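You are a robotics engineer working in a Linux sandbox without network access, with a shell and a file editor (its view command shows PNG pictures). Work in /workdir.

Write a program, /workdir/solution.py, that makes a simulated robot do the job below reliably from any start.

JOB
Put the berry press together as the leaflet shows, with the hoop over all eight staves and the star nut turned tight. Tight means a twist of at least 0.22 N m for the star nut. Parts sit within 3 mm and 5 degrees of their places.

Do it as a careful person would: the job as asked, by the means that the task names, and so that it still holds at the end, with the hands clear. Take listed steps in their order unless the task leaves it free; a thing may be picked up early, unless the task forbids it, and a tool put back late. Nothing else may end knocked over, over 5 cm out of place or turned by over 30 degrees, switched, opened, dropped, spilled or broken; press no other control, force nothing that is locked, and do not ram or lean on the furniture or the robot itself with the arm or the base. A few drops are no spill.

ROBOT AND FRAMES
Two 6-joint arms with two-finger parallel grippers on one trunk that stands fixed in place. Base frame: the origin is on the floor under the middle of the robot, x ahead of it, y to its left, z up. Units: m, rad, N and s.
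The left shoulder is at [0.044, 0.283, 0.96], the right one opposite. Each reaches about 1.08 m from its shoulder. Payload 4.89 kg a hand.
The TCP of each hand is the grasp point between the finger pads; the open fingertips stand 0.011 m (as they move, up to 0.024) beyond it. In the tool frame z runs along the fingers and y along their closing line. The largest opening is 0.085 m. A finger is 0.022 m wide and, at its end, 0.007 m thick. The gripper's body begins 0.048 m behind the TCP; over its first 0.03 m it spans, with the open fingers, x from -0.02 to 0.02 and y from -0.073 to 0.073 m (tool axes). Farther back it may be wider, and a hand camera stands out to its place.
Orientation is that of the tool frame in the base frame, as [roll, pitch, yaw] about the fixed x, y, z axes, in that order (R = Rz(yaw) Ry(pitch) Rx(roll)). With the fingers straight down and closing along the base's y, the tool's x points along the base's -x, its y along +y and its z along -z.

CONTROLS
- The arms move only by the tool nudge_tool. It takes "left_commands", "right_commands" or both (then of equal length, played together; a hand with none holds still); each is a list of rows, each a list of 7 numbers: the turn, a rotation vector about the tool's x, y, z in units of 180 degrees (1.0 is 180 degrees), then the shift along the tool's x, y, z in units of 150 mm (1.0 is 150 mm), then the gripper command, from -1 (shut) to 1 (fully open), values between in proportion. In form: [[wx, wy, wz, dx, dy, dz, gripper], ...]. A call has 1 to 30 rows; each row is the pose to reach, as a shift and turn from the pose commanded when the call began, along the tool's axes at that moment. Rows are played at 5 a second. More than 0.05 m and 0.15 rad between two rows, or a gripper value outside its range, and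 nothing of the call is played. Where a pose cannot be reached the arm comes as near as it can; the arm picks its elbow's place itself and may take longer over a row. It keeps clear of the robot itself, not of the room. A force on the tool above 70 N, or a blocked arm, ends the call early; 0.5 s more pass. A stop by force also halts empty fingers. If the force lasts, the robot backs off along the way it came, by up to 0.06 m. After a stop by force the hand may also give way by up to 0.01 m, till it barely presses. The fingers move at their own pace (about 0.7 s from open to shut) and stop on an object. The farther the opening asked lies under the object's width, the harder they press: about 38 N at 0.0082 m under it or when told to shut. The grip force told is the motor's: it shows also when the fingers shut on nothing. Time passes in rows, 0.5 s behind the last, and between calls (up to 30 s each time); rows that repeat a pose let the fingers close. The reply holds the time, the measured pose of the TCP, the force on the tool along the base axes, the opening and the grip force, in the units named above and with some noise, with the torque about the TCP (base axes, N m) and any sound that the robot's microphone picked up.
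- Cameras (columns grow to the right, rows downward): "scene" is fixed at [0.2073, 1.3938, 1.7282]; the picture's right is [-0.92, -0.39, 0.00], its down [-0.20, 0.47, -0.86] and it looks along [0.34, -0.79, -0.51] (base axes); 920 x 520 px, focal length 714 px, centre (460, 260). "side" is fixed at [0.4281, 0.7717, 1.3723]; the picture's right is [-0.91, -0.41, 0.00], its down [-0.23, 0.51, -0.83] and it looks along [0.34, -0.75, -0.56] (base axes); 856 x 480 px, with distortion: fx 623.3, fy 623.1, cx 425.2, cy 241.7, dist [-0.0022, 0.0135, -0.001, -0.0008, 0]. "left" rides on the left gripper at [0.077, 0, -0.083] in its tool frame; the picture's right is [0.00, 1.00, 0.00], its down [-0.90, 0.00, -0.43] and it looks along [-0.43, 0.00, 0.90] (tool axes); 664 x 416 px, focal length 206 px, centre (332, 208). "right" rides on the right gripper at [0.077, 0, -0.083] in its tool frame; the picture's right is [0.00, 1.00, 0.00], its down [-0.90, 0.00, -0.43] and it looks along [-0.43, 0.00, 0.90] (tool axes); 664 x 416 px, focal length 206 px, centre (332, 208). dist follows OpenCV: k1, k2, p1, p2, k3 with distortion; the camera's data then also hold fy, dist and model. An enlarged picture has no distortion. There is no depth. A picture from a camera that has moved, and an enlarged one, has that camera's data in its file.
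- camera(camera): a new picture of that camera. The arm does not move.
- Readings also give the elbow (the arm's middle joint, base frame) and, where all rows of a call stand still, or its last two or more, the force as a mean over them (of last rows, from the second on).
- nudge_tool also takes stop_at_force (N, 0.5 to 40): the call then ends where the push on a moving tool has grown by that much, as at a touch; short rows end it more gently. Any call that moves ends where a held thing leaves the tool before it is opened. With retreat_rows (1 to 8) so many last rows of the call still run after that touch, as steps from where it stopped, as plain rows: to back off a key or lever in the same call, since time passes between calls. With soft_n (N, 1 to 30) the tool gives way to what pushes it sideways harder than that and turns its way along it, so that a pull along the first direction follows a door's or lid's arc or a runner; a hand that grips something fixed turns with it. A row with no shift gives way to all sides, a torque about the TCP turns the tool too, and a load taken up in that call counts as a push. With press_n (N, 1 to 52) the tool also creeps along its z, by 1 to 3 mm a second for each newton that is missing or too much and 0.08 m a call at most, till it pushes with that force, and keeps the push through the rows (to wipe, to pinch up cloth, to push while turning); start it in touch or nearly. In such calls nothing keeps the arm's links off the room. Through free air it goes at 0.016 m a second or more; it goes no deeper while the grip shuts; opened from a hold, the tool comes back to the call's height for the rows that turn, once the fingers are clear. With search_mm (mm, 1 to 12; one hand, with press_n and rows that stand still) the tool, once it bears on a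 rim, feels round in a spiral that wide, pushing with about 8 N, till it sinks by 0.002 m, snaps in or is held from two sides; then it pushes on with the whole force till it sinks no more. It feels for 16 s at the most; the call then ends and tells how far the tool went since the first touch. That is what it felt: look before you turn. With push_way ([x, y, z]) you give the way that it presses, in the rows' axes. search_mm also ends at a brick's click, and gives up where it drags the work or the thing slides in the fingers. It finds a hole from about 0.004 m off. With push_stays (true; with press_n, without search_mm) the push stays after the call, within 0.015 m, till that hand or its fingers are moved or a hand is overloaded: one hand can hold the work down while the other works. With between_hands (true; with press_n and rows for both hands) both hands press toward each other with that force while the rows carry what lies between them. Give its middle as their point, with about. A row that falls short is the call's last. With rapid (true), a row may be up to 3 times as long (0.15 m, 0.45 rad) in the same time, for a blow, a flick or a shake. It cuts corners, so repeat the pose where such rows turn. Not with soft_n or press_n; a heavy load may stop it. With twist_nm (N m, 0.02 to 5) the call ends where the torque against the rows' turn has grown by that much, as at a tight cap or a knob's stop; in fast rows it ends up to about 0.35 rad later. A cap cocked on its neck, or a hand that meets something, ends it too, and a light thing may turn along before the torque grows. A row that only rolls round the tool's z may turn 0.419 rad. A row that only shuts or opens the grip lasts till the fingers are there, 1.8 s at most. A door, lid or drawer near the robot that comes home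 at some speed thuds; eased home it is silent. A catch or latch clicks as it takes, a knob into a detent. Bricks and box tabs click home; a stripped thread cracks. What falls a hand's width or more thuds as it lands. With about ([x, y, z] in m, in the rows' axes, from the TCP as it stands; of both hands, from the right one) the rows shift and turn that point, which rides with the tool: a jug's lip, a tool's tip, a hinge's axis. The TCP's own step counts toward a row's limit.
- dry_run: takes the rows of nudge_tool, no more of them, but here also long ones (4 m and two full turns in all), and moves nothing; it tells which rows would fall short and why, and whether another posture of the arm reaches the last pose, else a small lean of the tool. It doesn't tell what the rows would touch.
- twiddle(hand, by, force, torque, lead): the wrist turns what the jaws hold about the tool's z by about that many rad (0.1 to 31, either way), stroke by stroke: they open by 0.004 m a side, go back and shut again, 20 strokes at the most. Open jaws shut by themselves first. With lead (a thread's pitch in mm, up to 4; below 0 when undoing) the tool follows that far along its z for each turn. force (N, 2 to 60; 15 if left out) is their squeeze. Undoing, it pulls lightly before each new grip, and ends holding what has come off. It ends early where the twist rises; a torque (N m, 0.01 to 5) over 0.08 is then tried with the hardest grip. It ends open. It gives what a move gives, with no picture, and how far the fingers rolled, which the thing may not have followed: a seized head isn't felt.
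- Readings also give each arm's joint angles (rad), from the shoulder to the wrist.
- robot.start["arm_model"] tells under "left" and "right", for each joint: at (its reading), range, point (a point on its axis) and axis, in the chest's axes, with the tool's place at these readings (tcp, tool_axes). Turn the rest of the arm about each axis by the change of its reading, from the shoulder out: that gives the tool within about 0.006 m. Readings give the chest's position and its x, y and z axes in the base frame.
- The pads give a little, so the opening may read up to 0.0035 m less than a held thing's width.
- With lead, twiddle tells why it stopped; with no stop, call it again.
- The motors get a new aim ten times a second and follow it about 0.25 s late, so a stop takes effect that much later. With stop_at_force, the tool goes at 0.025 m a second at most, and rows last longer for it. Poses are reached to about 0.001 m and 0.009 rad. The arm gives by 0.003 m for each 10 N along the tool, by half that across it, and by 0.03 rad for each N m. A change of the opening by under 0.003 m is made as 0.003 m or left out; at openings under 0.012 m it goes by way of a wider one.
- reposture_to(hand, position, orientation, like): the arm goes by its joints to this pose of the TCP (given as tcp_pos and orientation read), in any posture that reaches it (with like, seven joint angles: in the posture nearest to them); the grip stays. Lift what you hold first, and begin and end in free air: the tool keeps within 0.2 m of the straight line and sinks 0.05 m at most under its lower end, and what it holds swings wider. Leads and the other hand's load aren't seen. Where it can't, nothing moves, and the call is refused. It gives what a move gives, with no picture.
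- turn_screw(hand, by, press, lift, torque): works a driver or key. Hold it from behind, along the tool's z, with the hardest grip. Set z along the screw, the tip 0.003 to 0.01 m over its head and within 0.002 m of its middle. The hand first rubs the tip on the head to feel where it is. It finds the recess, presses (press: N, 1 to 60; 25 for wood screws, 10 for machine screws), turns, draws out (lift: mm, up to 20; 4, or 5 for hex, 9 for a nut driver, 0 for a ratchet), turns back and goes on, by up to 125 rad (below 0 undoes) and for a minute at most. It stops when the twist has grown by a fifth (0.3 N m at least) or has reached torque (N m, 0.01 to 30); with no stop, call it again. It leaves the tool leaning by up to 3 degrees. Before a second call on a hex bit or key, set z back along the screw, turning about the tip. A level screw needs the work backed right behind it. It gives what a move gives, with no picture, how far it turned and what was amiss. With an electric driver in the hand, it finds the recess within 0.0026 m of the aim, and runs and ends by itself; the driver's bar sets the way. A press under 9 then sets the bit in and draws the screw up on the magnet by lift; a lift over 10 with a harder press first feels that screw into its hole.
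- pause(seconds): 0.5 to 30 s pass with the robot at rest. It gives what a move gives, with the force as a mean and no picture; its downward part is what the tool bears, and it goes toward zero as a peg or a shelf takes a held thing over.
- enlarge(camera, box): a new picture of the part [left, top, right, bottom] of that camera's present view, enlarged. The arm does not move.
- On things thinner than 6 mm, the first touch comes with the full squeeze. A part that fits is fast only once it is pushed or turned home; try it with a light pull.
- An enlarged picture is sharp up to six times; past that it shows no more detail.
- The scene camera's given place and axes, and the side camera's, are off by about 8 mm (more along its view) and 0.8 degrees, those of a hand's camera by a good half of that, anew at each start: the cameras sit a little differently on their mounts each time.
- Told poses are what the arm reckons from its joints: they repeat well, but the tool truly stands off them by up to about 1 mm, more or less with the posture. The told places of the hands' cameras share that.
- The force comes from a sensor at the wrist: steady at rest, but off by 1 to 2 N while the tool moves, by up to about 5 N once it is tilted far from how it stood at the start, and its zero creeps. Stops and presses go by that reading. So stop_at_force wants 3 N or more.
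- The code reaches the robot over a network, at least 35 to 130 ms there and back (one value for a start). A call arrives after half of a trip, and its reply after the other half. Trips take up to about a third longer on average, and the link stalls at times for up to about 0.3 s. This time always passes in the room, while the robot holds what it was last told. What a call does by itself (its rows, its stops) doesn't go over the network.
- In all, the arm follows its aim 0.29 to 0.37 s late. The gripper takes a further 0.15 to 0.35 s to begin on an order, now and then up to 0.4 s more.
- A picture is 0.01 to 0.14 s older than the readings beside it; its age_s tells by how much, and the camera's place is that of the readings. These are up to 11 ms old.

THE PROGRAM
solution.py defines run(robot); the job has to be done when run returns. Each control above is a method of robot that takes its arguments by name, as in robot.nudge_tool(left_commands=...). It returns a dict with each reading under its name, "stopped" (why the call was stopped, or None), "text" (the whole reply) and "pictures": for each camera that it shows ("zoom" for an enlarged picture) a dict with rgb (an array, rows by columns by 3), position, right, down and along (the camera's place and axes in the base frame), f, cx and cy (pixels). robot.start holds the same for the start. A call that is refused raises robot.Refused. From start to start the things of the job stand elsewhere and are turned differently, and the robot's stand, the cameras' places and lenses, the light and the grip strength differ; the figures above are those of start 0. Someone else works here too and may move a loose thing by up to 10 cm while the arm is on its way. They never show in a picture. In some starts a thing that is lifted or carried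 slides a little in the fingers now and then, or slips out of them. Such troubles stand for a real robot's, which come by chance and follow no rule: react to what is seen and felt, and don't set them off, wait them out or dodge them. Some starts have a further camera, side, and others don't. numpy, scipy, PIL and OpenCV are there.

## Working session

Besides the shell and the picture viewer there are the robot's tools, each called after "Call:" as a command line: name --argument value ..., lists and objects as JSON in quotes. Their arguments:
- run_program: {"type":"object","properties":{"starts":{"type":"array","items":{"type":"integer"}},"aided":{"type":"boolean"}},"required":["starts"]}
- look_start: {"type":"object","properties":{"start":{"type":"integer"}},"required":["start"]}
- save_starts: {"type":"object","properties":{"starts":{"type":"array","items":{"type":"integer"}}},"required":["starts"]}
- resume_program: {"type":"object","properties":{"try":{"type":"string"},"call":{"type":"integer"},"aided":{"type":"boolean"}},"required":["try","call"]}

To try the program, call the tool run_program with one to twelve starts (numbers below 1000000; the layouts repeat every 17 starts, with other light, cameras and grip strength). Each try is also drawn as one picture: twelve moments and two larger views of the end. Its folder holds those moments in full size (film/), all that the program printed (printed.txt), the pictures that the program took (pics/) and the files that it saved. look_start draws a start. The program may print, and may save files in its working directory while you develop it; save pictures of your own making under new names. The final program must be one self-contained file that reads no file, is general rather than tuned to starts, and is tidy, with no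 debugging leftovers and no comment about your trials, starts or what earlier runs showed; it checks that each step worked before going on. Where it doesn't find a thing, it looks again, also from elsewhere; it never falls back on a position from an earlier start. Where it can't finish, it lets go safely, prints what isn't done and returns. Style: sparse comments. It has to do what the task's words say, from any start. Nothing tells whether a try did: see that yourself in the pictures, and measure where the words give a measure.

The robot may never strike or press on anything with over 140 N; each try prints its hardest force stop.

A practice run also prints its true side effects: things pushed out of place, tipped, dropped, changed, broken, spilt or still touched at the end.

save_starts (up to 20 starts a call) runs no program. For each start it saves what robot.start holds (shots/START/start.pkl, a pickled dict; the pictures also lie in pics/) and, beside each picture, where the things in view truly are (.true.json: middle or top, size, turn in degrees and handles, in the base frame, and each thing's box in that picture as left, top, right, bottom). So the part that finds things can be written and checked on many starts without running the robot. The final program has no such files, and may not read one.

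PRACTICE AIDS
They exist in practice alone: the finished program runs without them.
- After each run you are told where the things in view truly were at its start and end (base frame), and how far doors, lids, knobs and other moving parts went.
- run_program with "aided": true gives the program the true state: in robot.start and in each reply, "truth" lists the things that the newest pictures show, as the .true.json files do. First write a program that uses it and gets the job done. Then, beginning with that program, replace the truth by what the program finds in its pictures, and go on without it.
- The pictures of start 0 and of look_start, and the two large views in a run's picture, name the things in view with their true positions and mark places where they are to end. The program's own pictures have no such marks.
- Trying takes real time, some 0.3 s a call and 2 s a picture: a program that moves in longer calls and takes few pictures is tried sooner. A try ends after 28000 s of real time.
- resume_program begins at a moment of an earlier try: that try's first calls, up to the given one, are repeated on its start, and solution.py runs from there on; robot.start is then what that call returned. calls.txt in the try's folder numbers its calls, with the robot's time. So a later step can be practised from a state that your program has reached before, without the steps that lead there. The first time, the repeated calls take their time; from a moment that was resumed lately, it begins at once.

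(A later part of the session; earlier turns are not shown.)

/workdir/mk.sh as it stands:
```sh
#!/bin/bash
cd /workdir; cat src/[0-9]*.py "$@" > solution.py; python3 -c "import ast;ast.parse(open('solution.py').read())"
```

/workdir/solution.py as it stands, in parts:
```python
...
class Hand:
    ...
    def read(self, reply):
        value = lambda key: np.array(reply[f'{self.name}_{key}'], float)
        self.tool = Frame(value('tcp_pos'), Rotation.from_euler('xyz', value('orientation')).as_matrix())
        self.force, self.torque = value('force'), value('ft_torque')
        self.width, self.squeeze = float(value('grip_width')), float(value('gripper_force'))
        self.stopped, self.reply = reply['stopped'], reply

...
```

Call:
run_program --starts '[23,24,25,26,28,37]'

```text
start 23: the program ran to its end; ended at 142 s after 71 calls; force stops 0; side effects: none; picture: runs/021_start23/film.png
truly, at the start (base frame, m): oak stave middle [0.717, 0.34, 0.79], turned -90.0 degrees; oak stave middle [0.763, 0.34, 0.79], turned -90.0 degrees; oak stave middle [0.809, 0.34, 0.79], turned -90.0 degrees; oak stave middle [0.855, 0.34, 0.79], turned -90.0 degrees; oak stave middle [0.717, 0.27, 0.79], turned -90.0 degrees; oak stave middle [0.763, 0.27, 0.79], turned -90.0 degrees; oak stave middle [0.809, 0.27, 0.79], turned -90.0 degrees; oak stave middle [0.855, 0.27, 0.79], turned -90.0 degrees; drain plate middle [0.763, 0.505, 0.751], turned -176.0 degrees; basket hoop middle [0.755, -0.098, 0.75], turned -79.0 degrees; pressing plate middle [0.953, 0.399, 0.771], turned -1.0 degrees; oak block middle [0.647, 0.055, 0.75], turned 145.0 degrees; oak block middle [0.668, -0.303, 0.75], turned -34.0 degrees; thrust collar middle [0.658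, -0.227, 0.748], turned -110.0 degrees; star nut middle [0.962, -0.38, 0.752], turned 173.0 degrees
truly, at the end (base frame, m): oak stave middle [0.717, 0.34, 0.79], turned -90.0 degrees; oak stave middle [0.763, 0.34, 0.79], turned -90.0 degrees; oak stave middle [0.809, 0.34, 0.79], turned -90.0 degrees; oak stave middle [0.855, 0.34, 0.79], turned -90.0 degrees; oak stave middle [0.717, 0.27, 0.79], turned -90.0 degrees; oak stave middle [0.763, 0.27, 0.79], turned -90.0 degrees; oak stave middle [0.809, 0.27, 0.79], turned -90.0 degrees; oak stave middle [0.855, 0.27, 0.79], turned -90.0 degrees; drain plate middle [0.816, 0.1, 0.791], turned 147.0 degrees; basket hoop middle [0.755, -0.098, 0.75], turned -79.0 degrees; pressing plate middle [0.953, 0.399, 0.771], turned -1.0 degrees; oak block middle [0.647, 0.055, 0.75], turned 145.0 degrees; oak block middle [0.668, -0.303, 0.75], turned -34.0 degrees; thrust collar middle [0.658, -0.227, 0.748], turned -110.0 degrees; star nut middle [0.962, -0.38, 0.752], turned 173.0 degrees
the drain plate slipped out of the fingers; trying again
Traceback (most recent call last):
  File "solution.py", line 1666, in attempt
    return step()
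  File "solution.py", line 1532, in set_part
    raise Trouble(f'no hand can bring the {kind.name} to its place')
<run_path>.Trouble: no hand can bring the drain plate to its place

start 24: the program ran to its end; ended at 136 s after 71 calls; force stops 0; side effects: none; picture: runs/021_start24/film.png
truly, at the start (base frame, m): oak stave middle [0.667, 0.29, 0.79], turned -90.0 degrees; oak stave middle [0.713, 0.29, 0.79], turned -90.0 degrees; oak stave middle [0.759, 0.29, 0.79], turned -90.0 degrees; oak stave middle [0.805, 0.29, 0.79], turned -90.0 degrees; oak stave middle [0.667, 0.22, 0.79], turned -90.0 degrees; oak stave middle [0.713, 0.22, 0.79], turned -90.0 degrees; oak stave middle [0.759, 0.22, 0.79], turned -90.0 degrees; oak stave middle [0.805, 0.22, 0.79], turned -90.0 degrees; drain plate middle [0.619, 0.403, 0.751], turned -128.0 degrees; basket hoop middle [0.746, -0.222, 0.75], turned -3.0 degrees; pressing plate middle [0.89, 0.449, 0.771], turned -175.0 degrees; oak block middle [0.561, -0.124, 0.75], turned -125.0 degrees; oak block middle [0.677, -0.419, 0.75], turned 124.0 degrees; thrust collar middle [0.578, -0.395, 0.748], turned 171.0 degrees; star nut middle [0.862, -0.343, 0.752], turned 105.0 degrees; press pan middle [0.755, 0.05, 0.839], turned -90.0 degrees
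truly, at the end (base frame, m): oak stave middle [0.667, 0.29, 0.79], turned -90.0 degrees; oak stave middle [0.713, 0.29, 0.79], turned -90.0 degrees; oak stave middle [0.759, 0.29, 0.79], turned -90.0 degrees; oak stave middle [0.805, 0.29, 0.79], turned -90.0 degrees; oak stave middle [0.667, 0.22, 0.79], turned -90.0 degrees; oak stave middle [0.713, 0.22, 0.79], turned -90.0 degrees; oak stave middle [0.759, 0.22, 0.79], turned -90.0 degrees; oak stave middle [0.805, 0.22, 0.79], turned -90.0 degrees; drain plate middle [0.766, 0.049, 0.791], turned -153.0 degrees; basket hoop middle [0.746, -0.222, 0.75], turned -3.0 degrees; pressing plate middle [0.89, 0.449, 0.771], turned -175.0 degrees; oak block middle [0.561, -0.124, 0.75], turned -125.0 degrees; oak block middle [0.677, -0.419, 0.75], turned 124.0 degrees; thrust collar middle [0.578, -0.395, 0.748], turned 171.0 degrees; star nut middle [0.862, -0.343, 0.752], turned 105.0 degrees
the drain plate slipped out of the fingers; trying again
Traceback (most recent call last):
  File "solution.py", line 1666, in attempt
    return step()
  File "solution.py", line 1532, in set_part
    raise Trouble(f'no hand can bring the {kind.name} to its place')
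<run_path>.Trouble: no hand can bring the drain plate to its place

start 25: the program ran to its end; ended at 1613 s after 745 calls; force stops 0; side effects: none; picture: runs/021_start25/film.png
truly, at the start (base frame, m): oak stave middle [0.667, 0.24, 0.79], turned -90.0 degrees; oak stave middle [0.713, 0.24, 0.79], turned -90.0 degrees; oak stave middle [0.759, 0.24, 0.79], turned -90.0 degrees; oak stave middle [0.805, 0.24, 0.79], turned -90.0 degrees; oak stave middle [0.667, 0.17, 0.79], turned -90.0 degrees; oak stave middle [0.713, 0.17, 0.79], turned -90.0 degrees; oak stave middle [0.759, 0.17, 0.79], turned -90.0 degrees; oak stave middle [0.805, 0.17, 0.79], turned -90.0 degrees; drain plate middle [0.671, 0.452, 0.751], turned -89.0 degrees; basket hoop middle [0.84, -0.21, 0.75], turned 1.0 degrees; pressing plate middle [0.857, 0.49, 0.771], turned -152.0 degrees; oak block middle [0.705, -0.366, 0.75], turned 83.0 degrees; oak block middle [0.631, -0.237, 0.75], turned 79.0 degrees; thrust collar middle [0.719, -0.257, 0.748], turned -114.0 degrees; star nut middle [0.745, -0.483, 0.752], turned 148.0 degrees; press pan middle [0.755, 0.0, 0.839], turned -90.0 degrees
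truly, at the end (base frame, m): oak stave middle [0.806, 0.039, 0.825], turned -45.0 degrees; oak stave middle [0.766, -0.056, 0.825], turned 180.0 degrees; oak stave middle [0.806, -0.04, 0.825], turned 45.0 degrees; oak stave middle [0.822, 0.0, 0.825], turned -90.0 degrees; oak stave middle [0.766, 0.056, 0.825], turned -1.0 degrees; oak stave middle [0.726, -0.039, 0.825], turned -45.0 degrees; oak stave middle [0.768, 0.069, 0.805], turned 17.0 degrees; oak stave middle [0.726, 0.04, 0.825], turned 45.0 degrees; drain plate middle [0.767, 0.0, 0.791], turned -133.0 degrees; basket hoop middle [0.84, -0.21, 0.75], turned 1.0 degrees; pressing plate middle [0.857, 0.49, 0.771], turned -152.0 degrees; oak block middle [0.705, -0.366, 0.75], turned 83.0 degrees; oak block middle [0.631, -0.237, 0.75], turned 79.0 degrees; thrust collar middle [0.719, -0.257, 0.748], turned -114.0 degrees; star nut middle [0.745, -0.483, 0.752], turned 148.0 degrees
the drain plate slipped out of the fingers; trying again
the oak stave slipped out of the fingers; trying again
the oak stave slipped out of the fingers; trying again
the oak stave slipped out of the fingers; trying again
the oak stave slipped out of the fingers; trying again
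the oak stave slipped out of the fingers; trying again
the oak stave slipped out of the fingers; trying again
the oak stave slipped out of the fingers; trying again
the oak stave was no longer where it had been seen; trying again
Traceback (most recent call last):
  File "solution.py", line 1666, in attempt
    return step()
  File "solution.py", line 1532, in set_part
    raise Trouble(f'no hand can bring the {kind.name} to its place')
<run_path>.Trouble: no hand can bring the oak stave to its place

start 26: the program ran to its end; ended at 1290 s after 548 calls; force stops 0; side effects: none; picture: runs/021_start26/film.png
truly, at the start (base frame, m): oak stave middle [0.467, 0.19, 0.79], turned -90.0 degrees; oak stave middle [0.513, 0.19, 0.79], turned -90.0 degrees; oak stave middle [0.559, 0.19, 0.79], turned -90.0 degrees; oak stave middle [0.605, 0.19, 0.79], turned -90.0 degrees; oak stave middle [0.467, 0.12, 0.79], turned -90.0 degrees; oak stave middle [0.513, 0.12, 0.79], turned -90.0 degrees; oak stave middle [0.559, 0.12, 0.79], turned -90.0 degrees; oak stave middle [0.605, 0.12, 0.79], turned -90.0 degrees; drain plate middle [0.468, 0.389, 0.751], turned -51.0 degrees; basket hoop middle [0.51, -0.251, 0.75], turned -107.0 degrees; pressing plate middle [0.681, 0.277, 0.771], turned -96.0 degrees; oak block middle [0.376, -0.417, 0.75], turned 34.0 degrees; oak block middle [0.372, -0.243, 0.75], turned -34.0 degrees; thrust collar middle [0.458, -0.417, 0.748], turned -73.0 degrees; star nut middle [0.641, -0.388, 0.752], turned 90.0 degrees; press pan middle [0.555, -0.05, 0.839], turned -90.0 degrees
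truly, at the end (base frame, m): oak stave middle [0.487, 0.062, 0.744], turned -99.0 degrees; oak stave middle [0.606, -0.09, 0.825], turned -135.0 degrees; oak stave middle [0.622, -0.05, 0.825], turned -90.0 degrees; oak stave middle [0.605, -0.01, 0.825], turned -45.0 degrees; oak stave middle [0.537, -0.08, 0.802], turned -150.0 degrees; oak stave middle [0.655, -0.21, 0.785], turned 0.0 degrees; oak stave middle [0.562, 0.12, 0.79], turned -90.0 degrees; oak stave middle [0.605, 0.12, 0.79], turned -90.0 degrees; drain plate middle [0.567, -0.05, 0.791], turned -143.0 degrees; basket hoop middle [0.51, -0.251, 0.75], turned -107.0 degrees; pressing plate middle [0.681, 0.277, 0.771], turned -96.0 degrees; oak block middle [0.376, -0.417, 0.75], turned 34.0 degrees; oak block middle [0.372, -0.243, 0.75], turned -34.0 degrees; thrust collar middle [0.458, -0.417, 0.748], turned -73.0 degrees; star nut middle [0.641, -0.388, 0.752], turned 90.0 degrees
the oak stave slipped out of the fingers; trying again
the oak stave slipped out of the fingers; trying again
the oak stave slipped out of the fingers; trying again
the oak stave was no longer where it had been seen; trying again
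the oak stave would not go down to its seat; trying again
the oak stave would not go down to its seat; trying again
the oak stave would not go down to its seat; trying again
the oak stave would not go down to its seat; trying again
Traceback (most recent call last):
  File "solution.py", line 1842, in run
    c.attempt(step); save_state(c, n)
    ~~~~~~~~~^^^^^^
  File "solution.py", line 1669, in attempt
    raise Trouble('it went wrong too often')
<run_path>.Trouble: it went wrong too often

start 28: the program ran to its end; ended at 953 s after 443 calls; force stops 0; side effects: none; picture: runs/021_start28/film.png
truly, at the start (base frame, m): oak stave middle [0.667, 0.19, 0.79], turned -90.0 degrees; oak stave middle [0.713, 0.19, 0.79], turned -90.0 degrees; oak stave middle [0.759, 0.19, 0.79], turned -90.0 degrees; oak stave middle [0.805, 0.19, 0.79], turned -90.0 degrees; oak stave middle [0.667, 0.12, 0.79], turned -90.0 degrees; oak stave middle [0.713, 0.12, 0.79], turned -90.0 degrees; oak stave middle [0.759, 0.12, 0.79], turned -90.0 degrees; oak stave middle [0.805, 0.12, 0.79], turned -90.0 degrees; drain plate middle [0.681, 0.303, 0.751], turned -84.0 degrees; basket hoop middle [0.759, -0.249, 0.75], turned 99.0 degrees; pressing plate middle [0.96, 0.218, 0.771], turned 173.0 degrees; oak block middle [0.809, -0.417, 0.75], turned 2.0 degrees; oak block middle [0.618, -0.236, 0.75], turned 24.0 degrees; thrust collar middle [0.628, -0.499, 0.748], turned 131.0 degrees; star nut middle [0.613, -0.421, 0.752], turned 80.0 degrees; press pan middle [0.755, -0.05, 0.839], turned -90.0 degrees
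truly, at the end (base frame, m): oak stave middle [0.805, -0.09, 0.825], turned 45.0 degrees; oak stave middle [0.738, 0.106, 0.76], turned -180.0 degrees; oak stave middle [0.822, -0.049, 0.825], turned -90.0 degrees; oak stave middle [0.805, -0.01, 0.825], turned -45.0 degrees; oak stave middle [0.766, -0.106, 0.825], turned 0.0 degrees; oak stave middle [0.766, 0.006, 0.825], turned -180.0 degrees; oak stave middle [0.727, -0.089, 0.825], turned -45.0 degrees; oak stave middle [0.726, -0.01, 0.825], turned 45.0 degrees; drain plate middle [0.766, -0.049, 0.791], turned -107.0 degrees; basket hoop middle [0.759, -0.249, 0.75], turned 99.0 degrees; pressing plate middle [0.96, 0.218, 0.771], turned 173.0 degrees; oak block middle [0.809, -0.417, 0.75], turned 2.0 degrees; oak block middle [0.618, -0.236, 0.75], turned 24.0 degrees; thrust collar middle [0.628, -0.499, 0.748], turned 131.0 degrees; star nut middle [0.613, -0.421, 0.752], turned 80.0 degrees
the drain plate slipped out of the fingers; trying again
the oak stave slipped out of the fingers; trying again
the oak stave would not go down to its seat; trying again
the oak stave slipped out of the fingers; trying again
the oak stave slipped out of the fingers; trying again
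the oak stave slipped out of the fingers; trying again
the oak stave slipped out of the fingers; trying again
Traceback (most recent call last):
  File "solution.py", line 1666, in attempt
    return step()
  File "solution.py", line 1532, in set_part
    raise Trouble(f'no hand can bring the {kind.name} to its place')
<run_path>.Trouble: no hand can bring the oak stave to its place

start 37: the program ran to its end; ended at 735 s after 363 calls; force stops 0; side effects: none; picture: runs/021_start37/film.png
truly, at the start (base frame, m): oak stave middle [0.567, 0.39, 0.79], turned -90.0 degrees; oak stave middle [0.613, 0.39, 0.79], turned -90.0 degrees; oak stave middle [0.659, 0.39, 0.79], turned -90.0 degrees; oak stave middle [0.705, 0.39, 0.79], turned -90.0 degrees; oak stave middle [0.567, 0.32, 0.79], turned -90.0 degrees; oak stave middle [0.613, 0.32, 0.79], turned -90.0 degrees; oak stave middle [0.659, 0.32, 0.79], turned -90.0 degrees; oak stave middle [0.705, 0.32, 0.79], turned -90.0 degrees; drain plate middle [0.539, 0.524, 0.751], turned -37.0 degrees; basket hoop middle [0.698, -0.096, 0.75], turned 145.0 degrees; pressing plate middle [0.706, 0.583, 0.771], turned 18.0 degrees; oak block middle [0.481, -0.17, 0.75], turned -97.0 degrees; oak block middle [0.522, -0.357, 0.75], turned 127.0 degrees; thrust collar middle [0.679, -0.232, 0.748], turned -93.0 degrees; star nut middle [0.682, -0.328, 0.752], turned 71.0 degrees; press pan middle [0.655, 0.15, 0.839], turned -90.0 degrees
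truly, at the end (base frame, m): oak stave middle [0.666, 0.094, 0.825], turned 0.0 degrees; oak stave middle [0.722, 0.15, 0.825], turned -90.0 degrees; oak stave middle [0.705, 0.19, 0.825], turned -45.0 degrees; oak stave middle [0.705, 0.11, 0.825], turned 45.0 degrees; oak stave middle [0.626, 0.111, 0.825], turned 135.0 degrees; oak stave middle [0.666, 0.206, 0.825], turned -180.0 degrees; oak stave middle [0.586, 0.199, 0.749], turned 132.0 degrees; oak stave middle [0.626, 0.189, 0.825], turned 45.0 degrees; drain plate middle [0.666, 0.15, 0.791], turned -97.0 degrees; basket hoop middle [0.698, -0.096, 0.75], turned 145.0 degrees; pressing plate middle [0.706, 0.583, 0.771], turned 18.0 degrees; oak block middle [0.481, -0.17, 0.75], turned -97.0 degrees; oak block middle [0.522, -0.357, 0.75], turned 127.0 degrees; thrust collar middle [0.679, -0.232, 0.748], turned -93.0 degrees; star nut middle [0.682, -0.328, 0.752], turned 71.0 degrees
the oak stave slipped out of the fingers; trying again
the oak stave slipped out of the fingers; trying again
the oak stave slipped out of the fingers; trying again
the oak stave slipped out of the fingers; trying again
the oak stave slipped out of the fingers; trying again
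Traceback (most recent call last):
  File "solution.py", line 1666, in attempt
    return step()
  File "solution.py", line 1532, in set_part
    raise Trouble(f'no hand can bring the {kind.name} to its place')
<run_path>.Trouble: no hand can bring the oak stave to its place
```

```bash
cd /workdir && ls && wc -l src/*.py && ./mk.sh && wc -l solution.py && python3 -c "import ast;ast.parse(open('solution.py').read())"
```

```text
dev
fit0.py
kin.py
lay.py
lib0.py
mk.sh
mont.py
pics
res.sh
runs
shots
solution.py
src
start0
t1.py
tr.sh
  171 src/1_geo.py
  229 src/2_hand.py
  303 src/3_vision.py
  287 src/4_parts.py
  235 src/5_cell.py
  465 src/6_job.py
 1690 total
1690 solution.py
```

```bash
cd /workdir && cat src/1_geo.py src/2_hand.py
```

```text
"""Assemble the berry press in the leaflet's order.

The hand cameras find the parts by colour and size, and measure them by fitting
edge models. The hands lean, so that the spindle passes beside the gripper and
every part can be carried down to its seat. A part that was moved or has slipped
is searched for in any pose, stood up again if need be, and fetched anew.
"""
import itertools
from collections import namedtuple
from functools import partial

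import cv2
import numpy as np
from scipy.ndimage import gaussian_filter
from scipy.spatial.distance import cdist
from scipy.spatial.transform import Rotation

MM = 1e-3
DEG = np.pi / 180
UP = np.array([0.0, 0.0, 1.0])
DOWN_AXES = np.diag([-1.0, 1.0, -1.0])
OPEN = 0.085
NO_LOAD = np.zeros((0, 4))


class Trouble(Exception):
    """A step cannot be done."""


class Mishap(Trouble):
    """A step went wrong in a way that another try may mend."""


# ------------------------------------------------------------------ geometry

def turn(vector):
    return Rotation.from_rotvec(vector).as_matrix()


def rotvec(matrix):
    return Rotation.from_matrix(matrix).as_rotvec()


def wrap(angle, period=2 * np.pi):
    return (angle + period / 2) % period - period / 2


def heading(angle):
    return np.array([np.cos(angle), np.sin(angle), 0.0])


def norm(vector):
    return float(np.linalg.norm(vector))


class Frame:
    """A rigid pose: origin p and axes R."""

    def __init__(self, p, R=np.eye(3)):
        self.p, self.R = np.array(p, float), np.array(R, float)

    def __mul__(self, other):
        return Frame(self.out(other.p), self.R @ other.R)

    def inverse(self):
        return Frame(-self.p @ self.R, self.R.T)

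    def out(self, points):
        return np.asarray(points) @ self.R.T + self.p

    def into(self, points):
        return (np.asarray(points) - self.p) @ self.R

    def moved(self, shift):
        return Frame(self.p + shift, self.R)

    def turned(self, vector, about):
        R = turn(vector)
        return Frame(about + R @ (self.p - about), R @ self.R)

    @property
    def yaw(self):
        return float(np.arctan2(self.R[1, 0], self.R[0, 0]))

    @property
    def tilt(self):
        return float(np.arccos(np.clip(self.R[2, 2], -1, 1)))


def upright(p, yaw=0.0):
    return Frame(p, turn(UP * yaw))


def tool_axes(yaw, lean, roll=0.0):
    """Fingers down, then leant to point towards yaw, with the camera on the low side."""
    angles = np.stack(np.broadcast_arrays(yaw, -np.asarray(lean), roll), -1)
    return Rotation.from_euler('ZYX', angles).as_matrix() @ DOWN_AXES


# ------------------------------------------------------------------ the gripper

CAMERA = Frame([0.077, 0, -0.083], Rotation.from_matrix(
    [[0, -0.9023, -0.4311], [1, 0, 0], [0, -0.4311, 0.9023]]).as_matrix())


def fingertip(width):
    """How far the fingertips stand beyond the TCP at this opening."""
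    return np.sqrt(0.057 ** 2 - (width / 2 - 0.006) ** 2) - 0.0332


def pinch(point, R, width):
    """The tool pose that has the point between the pads, 10 mm from their tips."""
    return Frame(point - R[:, 2] * (fingertip(width) - 0.010), R)


def pads(width):
    """For each pad, points just inside what it pinches."""
    y, z = max(width / 2 - 0.0015, 0), fingertip(width)
    return np.array([[(x, side * y, z - d) for x in np.linspace(-0.009, 0.009, 5) for d in (0.002, 0.007, 0.012, 0.017)]
                     for side in (-1, 1)])


def gripper_boxes(width):
    """Boxes (low corner, high corner) that hide things from the hand's own camera."""
    y, z = width / 2, fingertip(width)
    half = [([-0.012, y + 0.001, z - 0.04], [0.012, y + 0.0085, z + 0.001]),
            ([-0.009, y + 0.001, z - 0.04], [0.009, y + 0.016, z - 0.005]),
            ([-0.02, y - 0.002, z - 0.065], [0.02, y + 0.04, z - 0.033]),
            ([-0.021, 0, -0.11], [0.021, 0.078, z - 0.06])]
    mirror = [([a[0], -b[1], a[2]], [b[0], -a[1], b[2]]) for a, b in half]
    return np.array(half + mirror)


def gripper_balls(width):
    """Balls (x, y, z, radius) that make up the hand, in the tool frame."""
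    y, z = width / 2, fingertip(width)
    balls = [(0, 0, d, 0.042) for d in (-0.125, -0.16, -0.2)]
    balls += [(0, 0, -0.2422, 0.06), (0.08, 0, -0.1, 0.022), (0.055, 0, -0.115, 0.012),
              (-0.045, 0, -0.097, 0.018), (-0.045, 0, -0.117, 0.018), (0, 0, -0.07, 0.022)]
    for side in (-1, 1):
        for x in (-0.005, 0.005):
            balls += [(x, side * (y + 0.006), z - d, 0.007) for d in (0.006, 0.017, 0.028)]
        elbow = np.array([0, side * (y + 0.024), z - 0.053])
        knuckle = np.array([0, side * 0.06, -0.078])
        balls += [(*(elbow + (knuckle - elbow) * t), 0.016) for t in (0, 0.5, 1)]
        balls += [(0, side * (y + 0.008), z - 0.048, 0.018), (0, side * 0.028, -0.075, 0.022)]
    return np.array(balls)


# ------------------------------------------------------------------ obstacles

Block = namedtuple('Block', 'x y top radius half_x half_y yaw bore', defaults=(0.0, 0.0, 0.0, 0.0))


def level_block(top):
    return Block(0.0, 0.0, top, 9.0)


def clearance(balls, blocks):
    """The least gap between balls (..., n, 4) and upright blocks with round corners."""
    gap = np.full(balls.shape[:-1], 1.0)
    for b in blocks:
        dx, dy = balls[..., 0] - b.x, balls[..., 1] - b.y
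        c, s = np.cos(b.yaw), np.sin(b.yaw)
        flat = np.hypot(np.maximum(abs(c * dx + s * dy) - b.half_x, 0),
                        np.maximum(abs(c * dy - s * dx) - b.half_y, 0))
        flat = np.maximum(np.maximum(flat - b.radius, b.bore - flat), 0)
        gap = np.minimum(gap, np.hypot(flat, np.maximum(balls[..., 2] - b.top, 0)))
    return (gap - balls[..., 3]).min(-1)


# ------------------------------------------------------------------ the arms

class Hand:
    """One arm. A waypoint is (x, y, z, yaw, lean, roll), see tool_axes."""

    REACH = 0.8172

    def __init__(self, robot, name):
        self.robot, self.name = robot, name
        self.side = 1 if name == 'left' else -1
        start = robot.start
        self.base = np.add(start['chest position'], start['arm_model'][name]['point'][0])
        picture = start['pictures'][name]
        self.focal, self.centre = picture['f'], np.array([picture['cx'], picture['cy']])
        self.size = np.array(picture['rgb'].shape[1::-1])
        self.mount, self.teal = CAMERA, (-0.34, 0.0, 4.8)
        self.held, self.grip, self.span = None, None, 0.0
        self.read(start)
        self.aim, self.opening = self.tool, min(self.width, OPEN)
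        self.dice = np.random.default_rng(0)

    def read(self, reply):
        value = lambda key: np.array(reply[f'{self.name}_{key}'], float)
        self.tool = Frame(value('tcp_pos'), Rotation.from_euler('xyz', value('orientation')).as_matrix())
        self.force, self.torque = value('force'), value('ft_torque')
        self.width, self.squeeze = float(value('grip_width')), float(value('gripper_force'))
        self.stopped, self.reply = reply['stopped'], reply

    def call(self, control, **arguments):
        try:
            return getattr(self.robot, control)(**arguments)
        except self.robot.Refused as refusal:
            raise Mishap(f'the robot refused a call: {refusal}') from refusal

    @property
    def load(self):
        """Balls that make up the held part, in the tool frame."""
        if self.held is None:
            return NO_LOAD
        balls = self.held.kind.balls
        return np.c_[self.grip.out(balls[:, :3]), balls[:, 3]]

    def bearing(self, point):
        """The way in which the arm points when it reaches for the point."""
        d = point[:2] - self.base[:2]
        return float(np.arctan2(d[1], d[0]) + self.side * np.arcsin(min(0.134 / norm(d), 1)))

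    def waypoint(self, frame):
        R, way = frame.R @ DOWN_AXES, self.bearing(frame.out([0, 0, -0.2422]))
        yaw, lean = np.arctan2(R[1, 0], R[0, 0]), np.arctan2(R[2, 0], np.hypot(R[0, 0], R[1, 0]))
        return np.array([*frame.p, way + wrap(yaw - way), lean, np.arctan2(R[2, 1], R[2, 2])])

    def posture(self, points):
        """For waypoints: spare reach (below 0 if out of bounds), tool axes, balls of the arm."""
        R = tool_axes(*points[:, 3:].T)
        wrist = points[:, :3] - 0.2422 * R[:, :, 2] - self.base
        far = np.maximum(np.hypot(wrist[:, 0], wrist[:, 1]), 0.135)
        way = np.arctan2(wrist[:, 1], wrist[:, 0]) + self.side * np.arcsin(0.134 / far)
        ahead = np.c_[np.cos(way), np.sin(way), 0 * way]
        across = np.cross(UP, ahead)
        link = np.cross(R[:, :, 2], across)
        bend = np.linalg.norm(link, axis=1)
        link /= bend[:, None]
        joint = wrist - 0.0997 * link
        out, up = (joint * ahead).sum(1), joint[:, 2]
        span = np.hypot(out, up)
        spin = np.arctan2((link * R[:, :, 1]).sum(1), -(link * R[:, :, 0]).sum(1))
        within = ((abs(spin) < 168 * DEG) & (abs(points[:, 3] - way + spin) < np.pi)
                  & (bend > 0.4) & (out > 0.2) & (span > 0.26))
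        rise = np.arctan2(up, out) + np.arccos(np.clip((span ** 2 + 0.0268) / (0.85 * span), -1, 1))
        elbow = 0.425 * (np.cos(rise)[:, None] * ahead + np.sin(rise)[:, None] * UP)
        end = joint + self.side * 0.134 * across
        centres = [wrist, joint, (joint + end) / 2, end] + [end + (elbow - end) * t for t in (0.2, 0.4, 0.6)]
        balls = np.stack(centres, 1) + self.base
        balls = np.concatenate([balls, np.full(balls.shape[:2] + (1,), 0.062)], 2)
        return np.where(within, self.REACH - span, -1.0), R, balls

    def room(self, points, blocks, width=None, load=None):
        """For waypoints: spare reach and the gap to the blocks."""
        spare, R, arm = self.posture(points)
        own = np.vstack([gripper_balls(max(self.width, self.opening) if width is None else width),
                         self.load if load is None else load])
        centres = np.einsum('nij,kj->nki', R, own[:, :3]) + points[:, None, :3]
        balls = np.concatenate([centres, np.broadcast_to(own[:, 3:], centres.shape[:2] + (1,))], 2)
        return spare, clearance(np.concatenate([balls, arm], 1), blocks)

    def merits(self, tools, ways, blocks, width):
        """How well each pose can be reached and left by its straight way; below 0 if it won't do."""
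        points = np.array([self.waypoint(tool) for tool in tools])
        steps = np.linspace(0, 1, int(np.linalg.norm(ways, axis=-1).max() / 0.01) + 2)[:, None, None]
        passed = np.tile(points, (len(steps), 1, 1))
        passed[..., :3] += steps * ways
        spare, gap = (values.reshape(len(steps), -1).min(0)
                      for values in self.room(passed.reshape(-1, 6), blocks, width, NO_LOAD))
        twist = abs(wrap(points[:, 3] - [self.bearing(point) for point in points]))
        merit = 2 + np.minimum(spare, 0.03) / 0.03 + 2 * np.minimum(gap, 0.02) / 0.02 - 0.4 * twist
        return np.where((spare > 0.003) & (gap > 0.001) & (np.cos(points[:, 4:]).prod(1) > 0.3), merit, -1.0)

    def route(self, goal, blocks):
        """Waypoints to the goal that stay in reach and clear of the blocks, or None."""
        a, b = self.waypoint(self.aim), self.waypoint(goal)
        # A block that the hand is already inside of is out of date.
        blocks = [block for block in blocks if self.room(a[None], [block])[1][0] > -0.008]
        spares, gaps = self.room(np.array([a, b]), blocks)
        if spares[1] < 0.002:
            return None

        def advance(p, q):
            """The free part of the straight way from p to q, and whether that is all of it."""
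            points = subdivide([p, q], 0.008, 0.06)
            spare, gap = self.room(points, blocks)
            margin = np.min([least - 0.001 + 0.2 * np.linalg.norm(points[:, :3] - end[:3], axis=1)
                             for end, least in zip((a, b), gaps)], 0)
            free = (spare >= min(0.004, spares.min() - 1e-4)) & (gap >= np.minimum(margin, 0.015))
            return points[:np.r_[free, False].argmin()], free.all()

        for lift in (None, 0.0, 0.02, 0.05, 0.1):
            vias = [] if lift is None else [np.r_[q[:2], max(a[2], b[2]) + lift, q[3:]] for q in (a, b)]
            if all(advance(p, q)[1] for p, q in zip([a, *vias], [*vias, b])):
                return np.array([*vias, b])
        path = self.explore(a, b, advance)
        return path and np.array(self.shorten(path, advance)[1:])

    def explore(self, a, b, advance):
        """Grow random trees from both ends till they meet."""
        def grow(tree, goal):
            path = min(tree, key=lambda path: norm((path[-1] - goal) * np.repeat([1, 0.06], 3)))
            points, whole = advance(path[-1], goal)
            if len(points):
                path = path + [points[-1 if whole else len(points) * 3 // 4]]
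                tree.append(path)
            return path, whole

        trees = [[a]], [[b]]
        for k in range(1200):
            via = a + (b - a) * self.dice.uniform(-0.3, 1.3, 2).clip(0, 1).repeat(3)
            via[:3] += self.dice.uniform(0.03, 0.3) * (self.dice.normal(0, 0.35, 3) + self.dice.uniform(0, 0.7) * UP
                                                      - self.dice.uniform(0, 0.7) * heading(self.bearing(via)))
            near, _ = grow(trees[k % 2], via)
            far, joined = grow(trees[1 - k % 2], near[-1])
            if joined:
                return (near + far[-2::-1])[::1 - 2 * (k % 2)]
        return None

    def shorten(self, path, advance):
        for _ in range(80):
            ends = np.sort(self.dice.uniform(0, len(path) - 1, 2))
            (i, p), (j, q) = [(int(t), path[int(t)] + (path[int(t) + 1] - path[int(t)]) * (t % 1)) for t in ends]
            if i < j and advance(p, q)[1]:
                path = path[:i + 1] + [p, q] + path[j + 1:]
        short, i = [path[0]], 0
        while i < len(path) - 1:
            i = next((j for j in range(len(path) - 1, i + 1, -1) if advance(path[i], path[j])[1]), i + 1)
            short.append(path[i])
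        return short

    def send(self, frames, **options):
        rows = [[*(rotvec(self.aim.R.T @ f.R) / np.pi).tolist(), *(self.aim.into(f.p) / 0.15).tolist(),
                 2 * float(self.opening) / OPEN - 1] for f in frames]
        self.read(self.call('nudge_tool', **{self.name + '_commands': rows}, **options))
        miss = frames[-1].inverse() * self.tool
        error = max(norm(miss.p), 0.1 * norm(rotvec(miss.R)))
        # Rows count from the commanded pose, which stops and presses change: let the readings correct it.
        trust = 1.0 if self.stopped or error > 0.0013 else 0.3 if norm(frames[-1].p - self.aim.p) > 0.03 else 0.0
        self.aim = frames[-1] * Frame(trust * miss.p, turn(trust * rotvec(miss.R)))
        if self.held:
            self.held.frame = self.tool * self.grip
            if self.width < self.span / 2 or 'left the tool' in (self.stopped or ''):
                thing, self.held = self.held, None
                raise Mishap(f'the {thing.kind.name} slipped out of the fingers')
        return not self.stopped and error < 0.008

    def follow(self, path, step=0.04, swing=0.12, **options):
        """Go through the waypoints; False if the arm stopped on the way."""
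        points = [self.waypoint(self.aim)]
        for corner in path:
            if abs(corner - points[-1]).max() > 1e-6 or len(path) == 1:
                points += [*subdivide([points[-1], corner], step, swing), corner]
        frames = [Frame(q[:3], tool_axes(*q[3:])) for q in points[1:]]
        calls = np.array_split(np.arange(len(frames)), -(-len(frames) // min(30, int(2.9 / swing))))
        return all(self.send([frames[k] for k in rows], **options) for rows in calls)

    def line(self, goal, step=0.02, **options):
        return self.follow([self.waypoint(goal)], step, **options)

    def shift(self, vector, step=0.02, **options):
        return self.line(self.aim.moved(vector), step, **options)

    def jaws(self, opening):
        self.opening = min(opening, OPEN)
        self.send([self.aim] * 5)

    def shut_on(self, thing, width):
        self.jaws(0)
        if abs(self.width - width) > 0.005 or self.width < 0.001:
            raise Mishap(f'the fingers missed the {thing.kind.name}')

    def grasp(self, thing, hold, width):
        """Shut the fingers, which stand at about this pose in the part's frame and centre the part."""
        self.shut_on(thing, width)
        seen, centred = self.tool.inverse() * thing.frame, hold.inverse()
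        self.held, self.span = thing, self.width
        self.grip = Frame([seen.p[0], centred.p[1], seen.p[2]], centred.R)

    def release(self):
        self.held = None
        self.jaws(self.width + 0.01)

    def look(self, around=None):
        """A picture; enlarged to the given points, if there are any."""
        if around is None:
            return View(self.call('camera', camera=self.name)['pictures'][self.name], self)
        q, size = (self.tool * self.mount).into(around), self.size
        uv = q[:, :2] / np.maximum(q[:, 2:], 0.02) * self.focal + self.centre
        low, high = uv.min(0).clip(0, size), uv.max(0).clip(0, size)
        half = size * np.clip(((high - low + 16) / size).max(), 0.2, 0.95) / 2
        middle = ((low + high) / 2).clip(half, size - half)
        box = [int(v) for v in np.r_[middle - half, middle + half]]
        return View(self.call('enlarge', camera=self.name, box=box)['pictures']['zoom'], self)


def subdivide(points, step, swing):
    out = []
        count = max(1, int(np.ceil(max(norm(b[:3] - a[:3]) / step, abs(b[3:] - a[3:]).sum() / swing))))
        out += [a + (b - a) * (k + 1) / count for k in range(count)]
    return np.array(out or points)
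```

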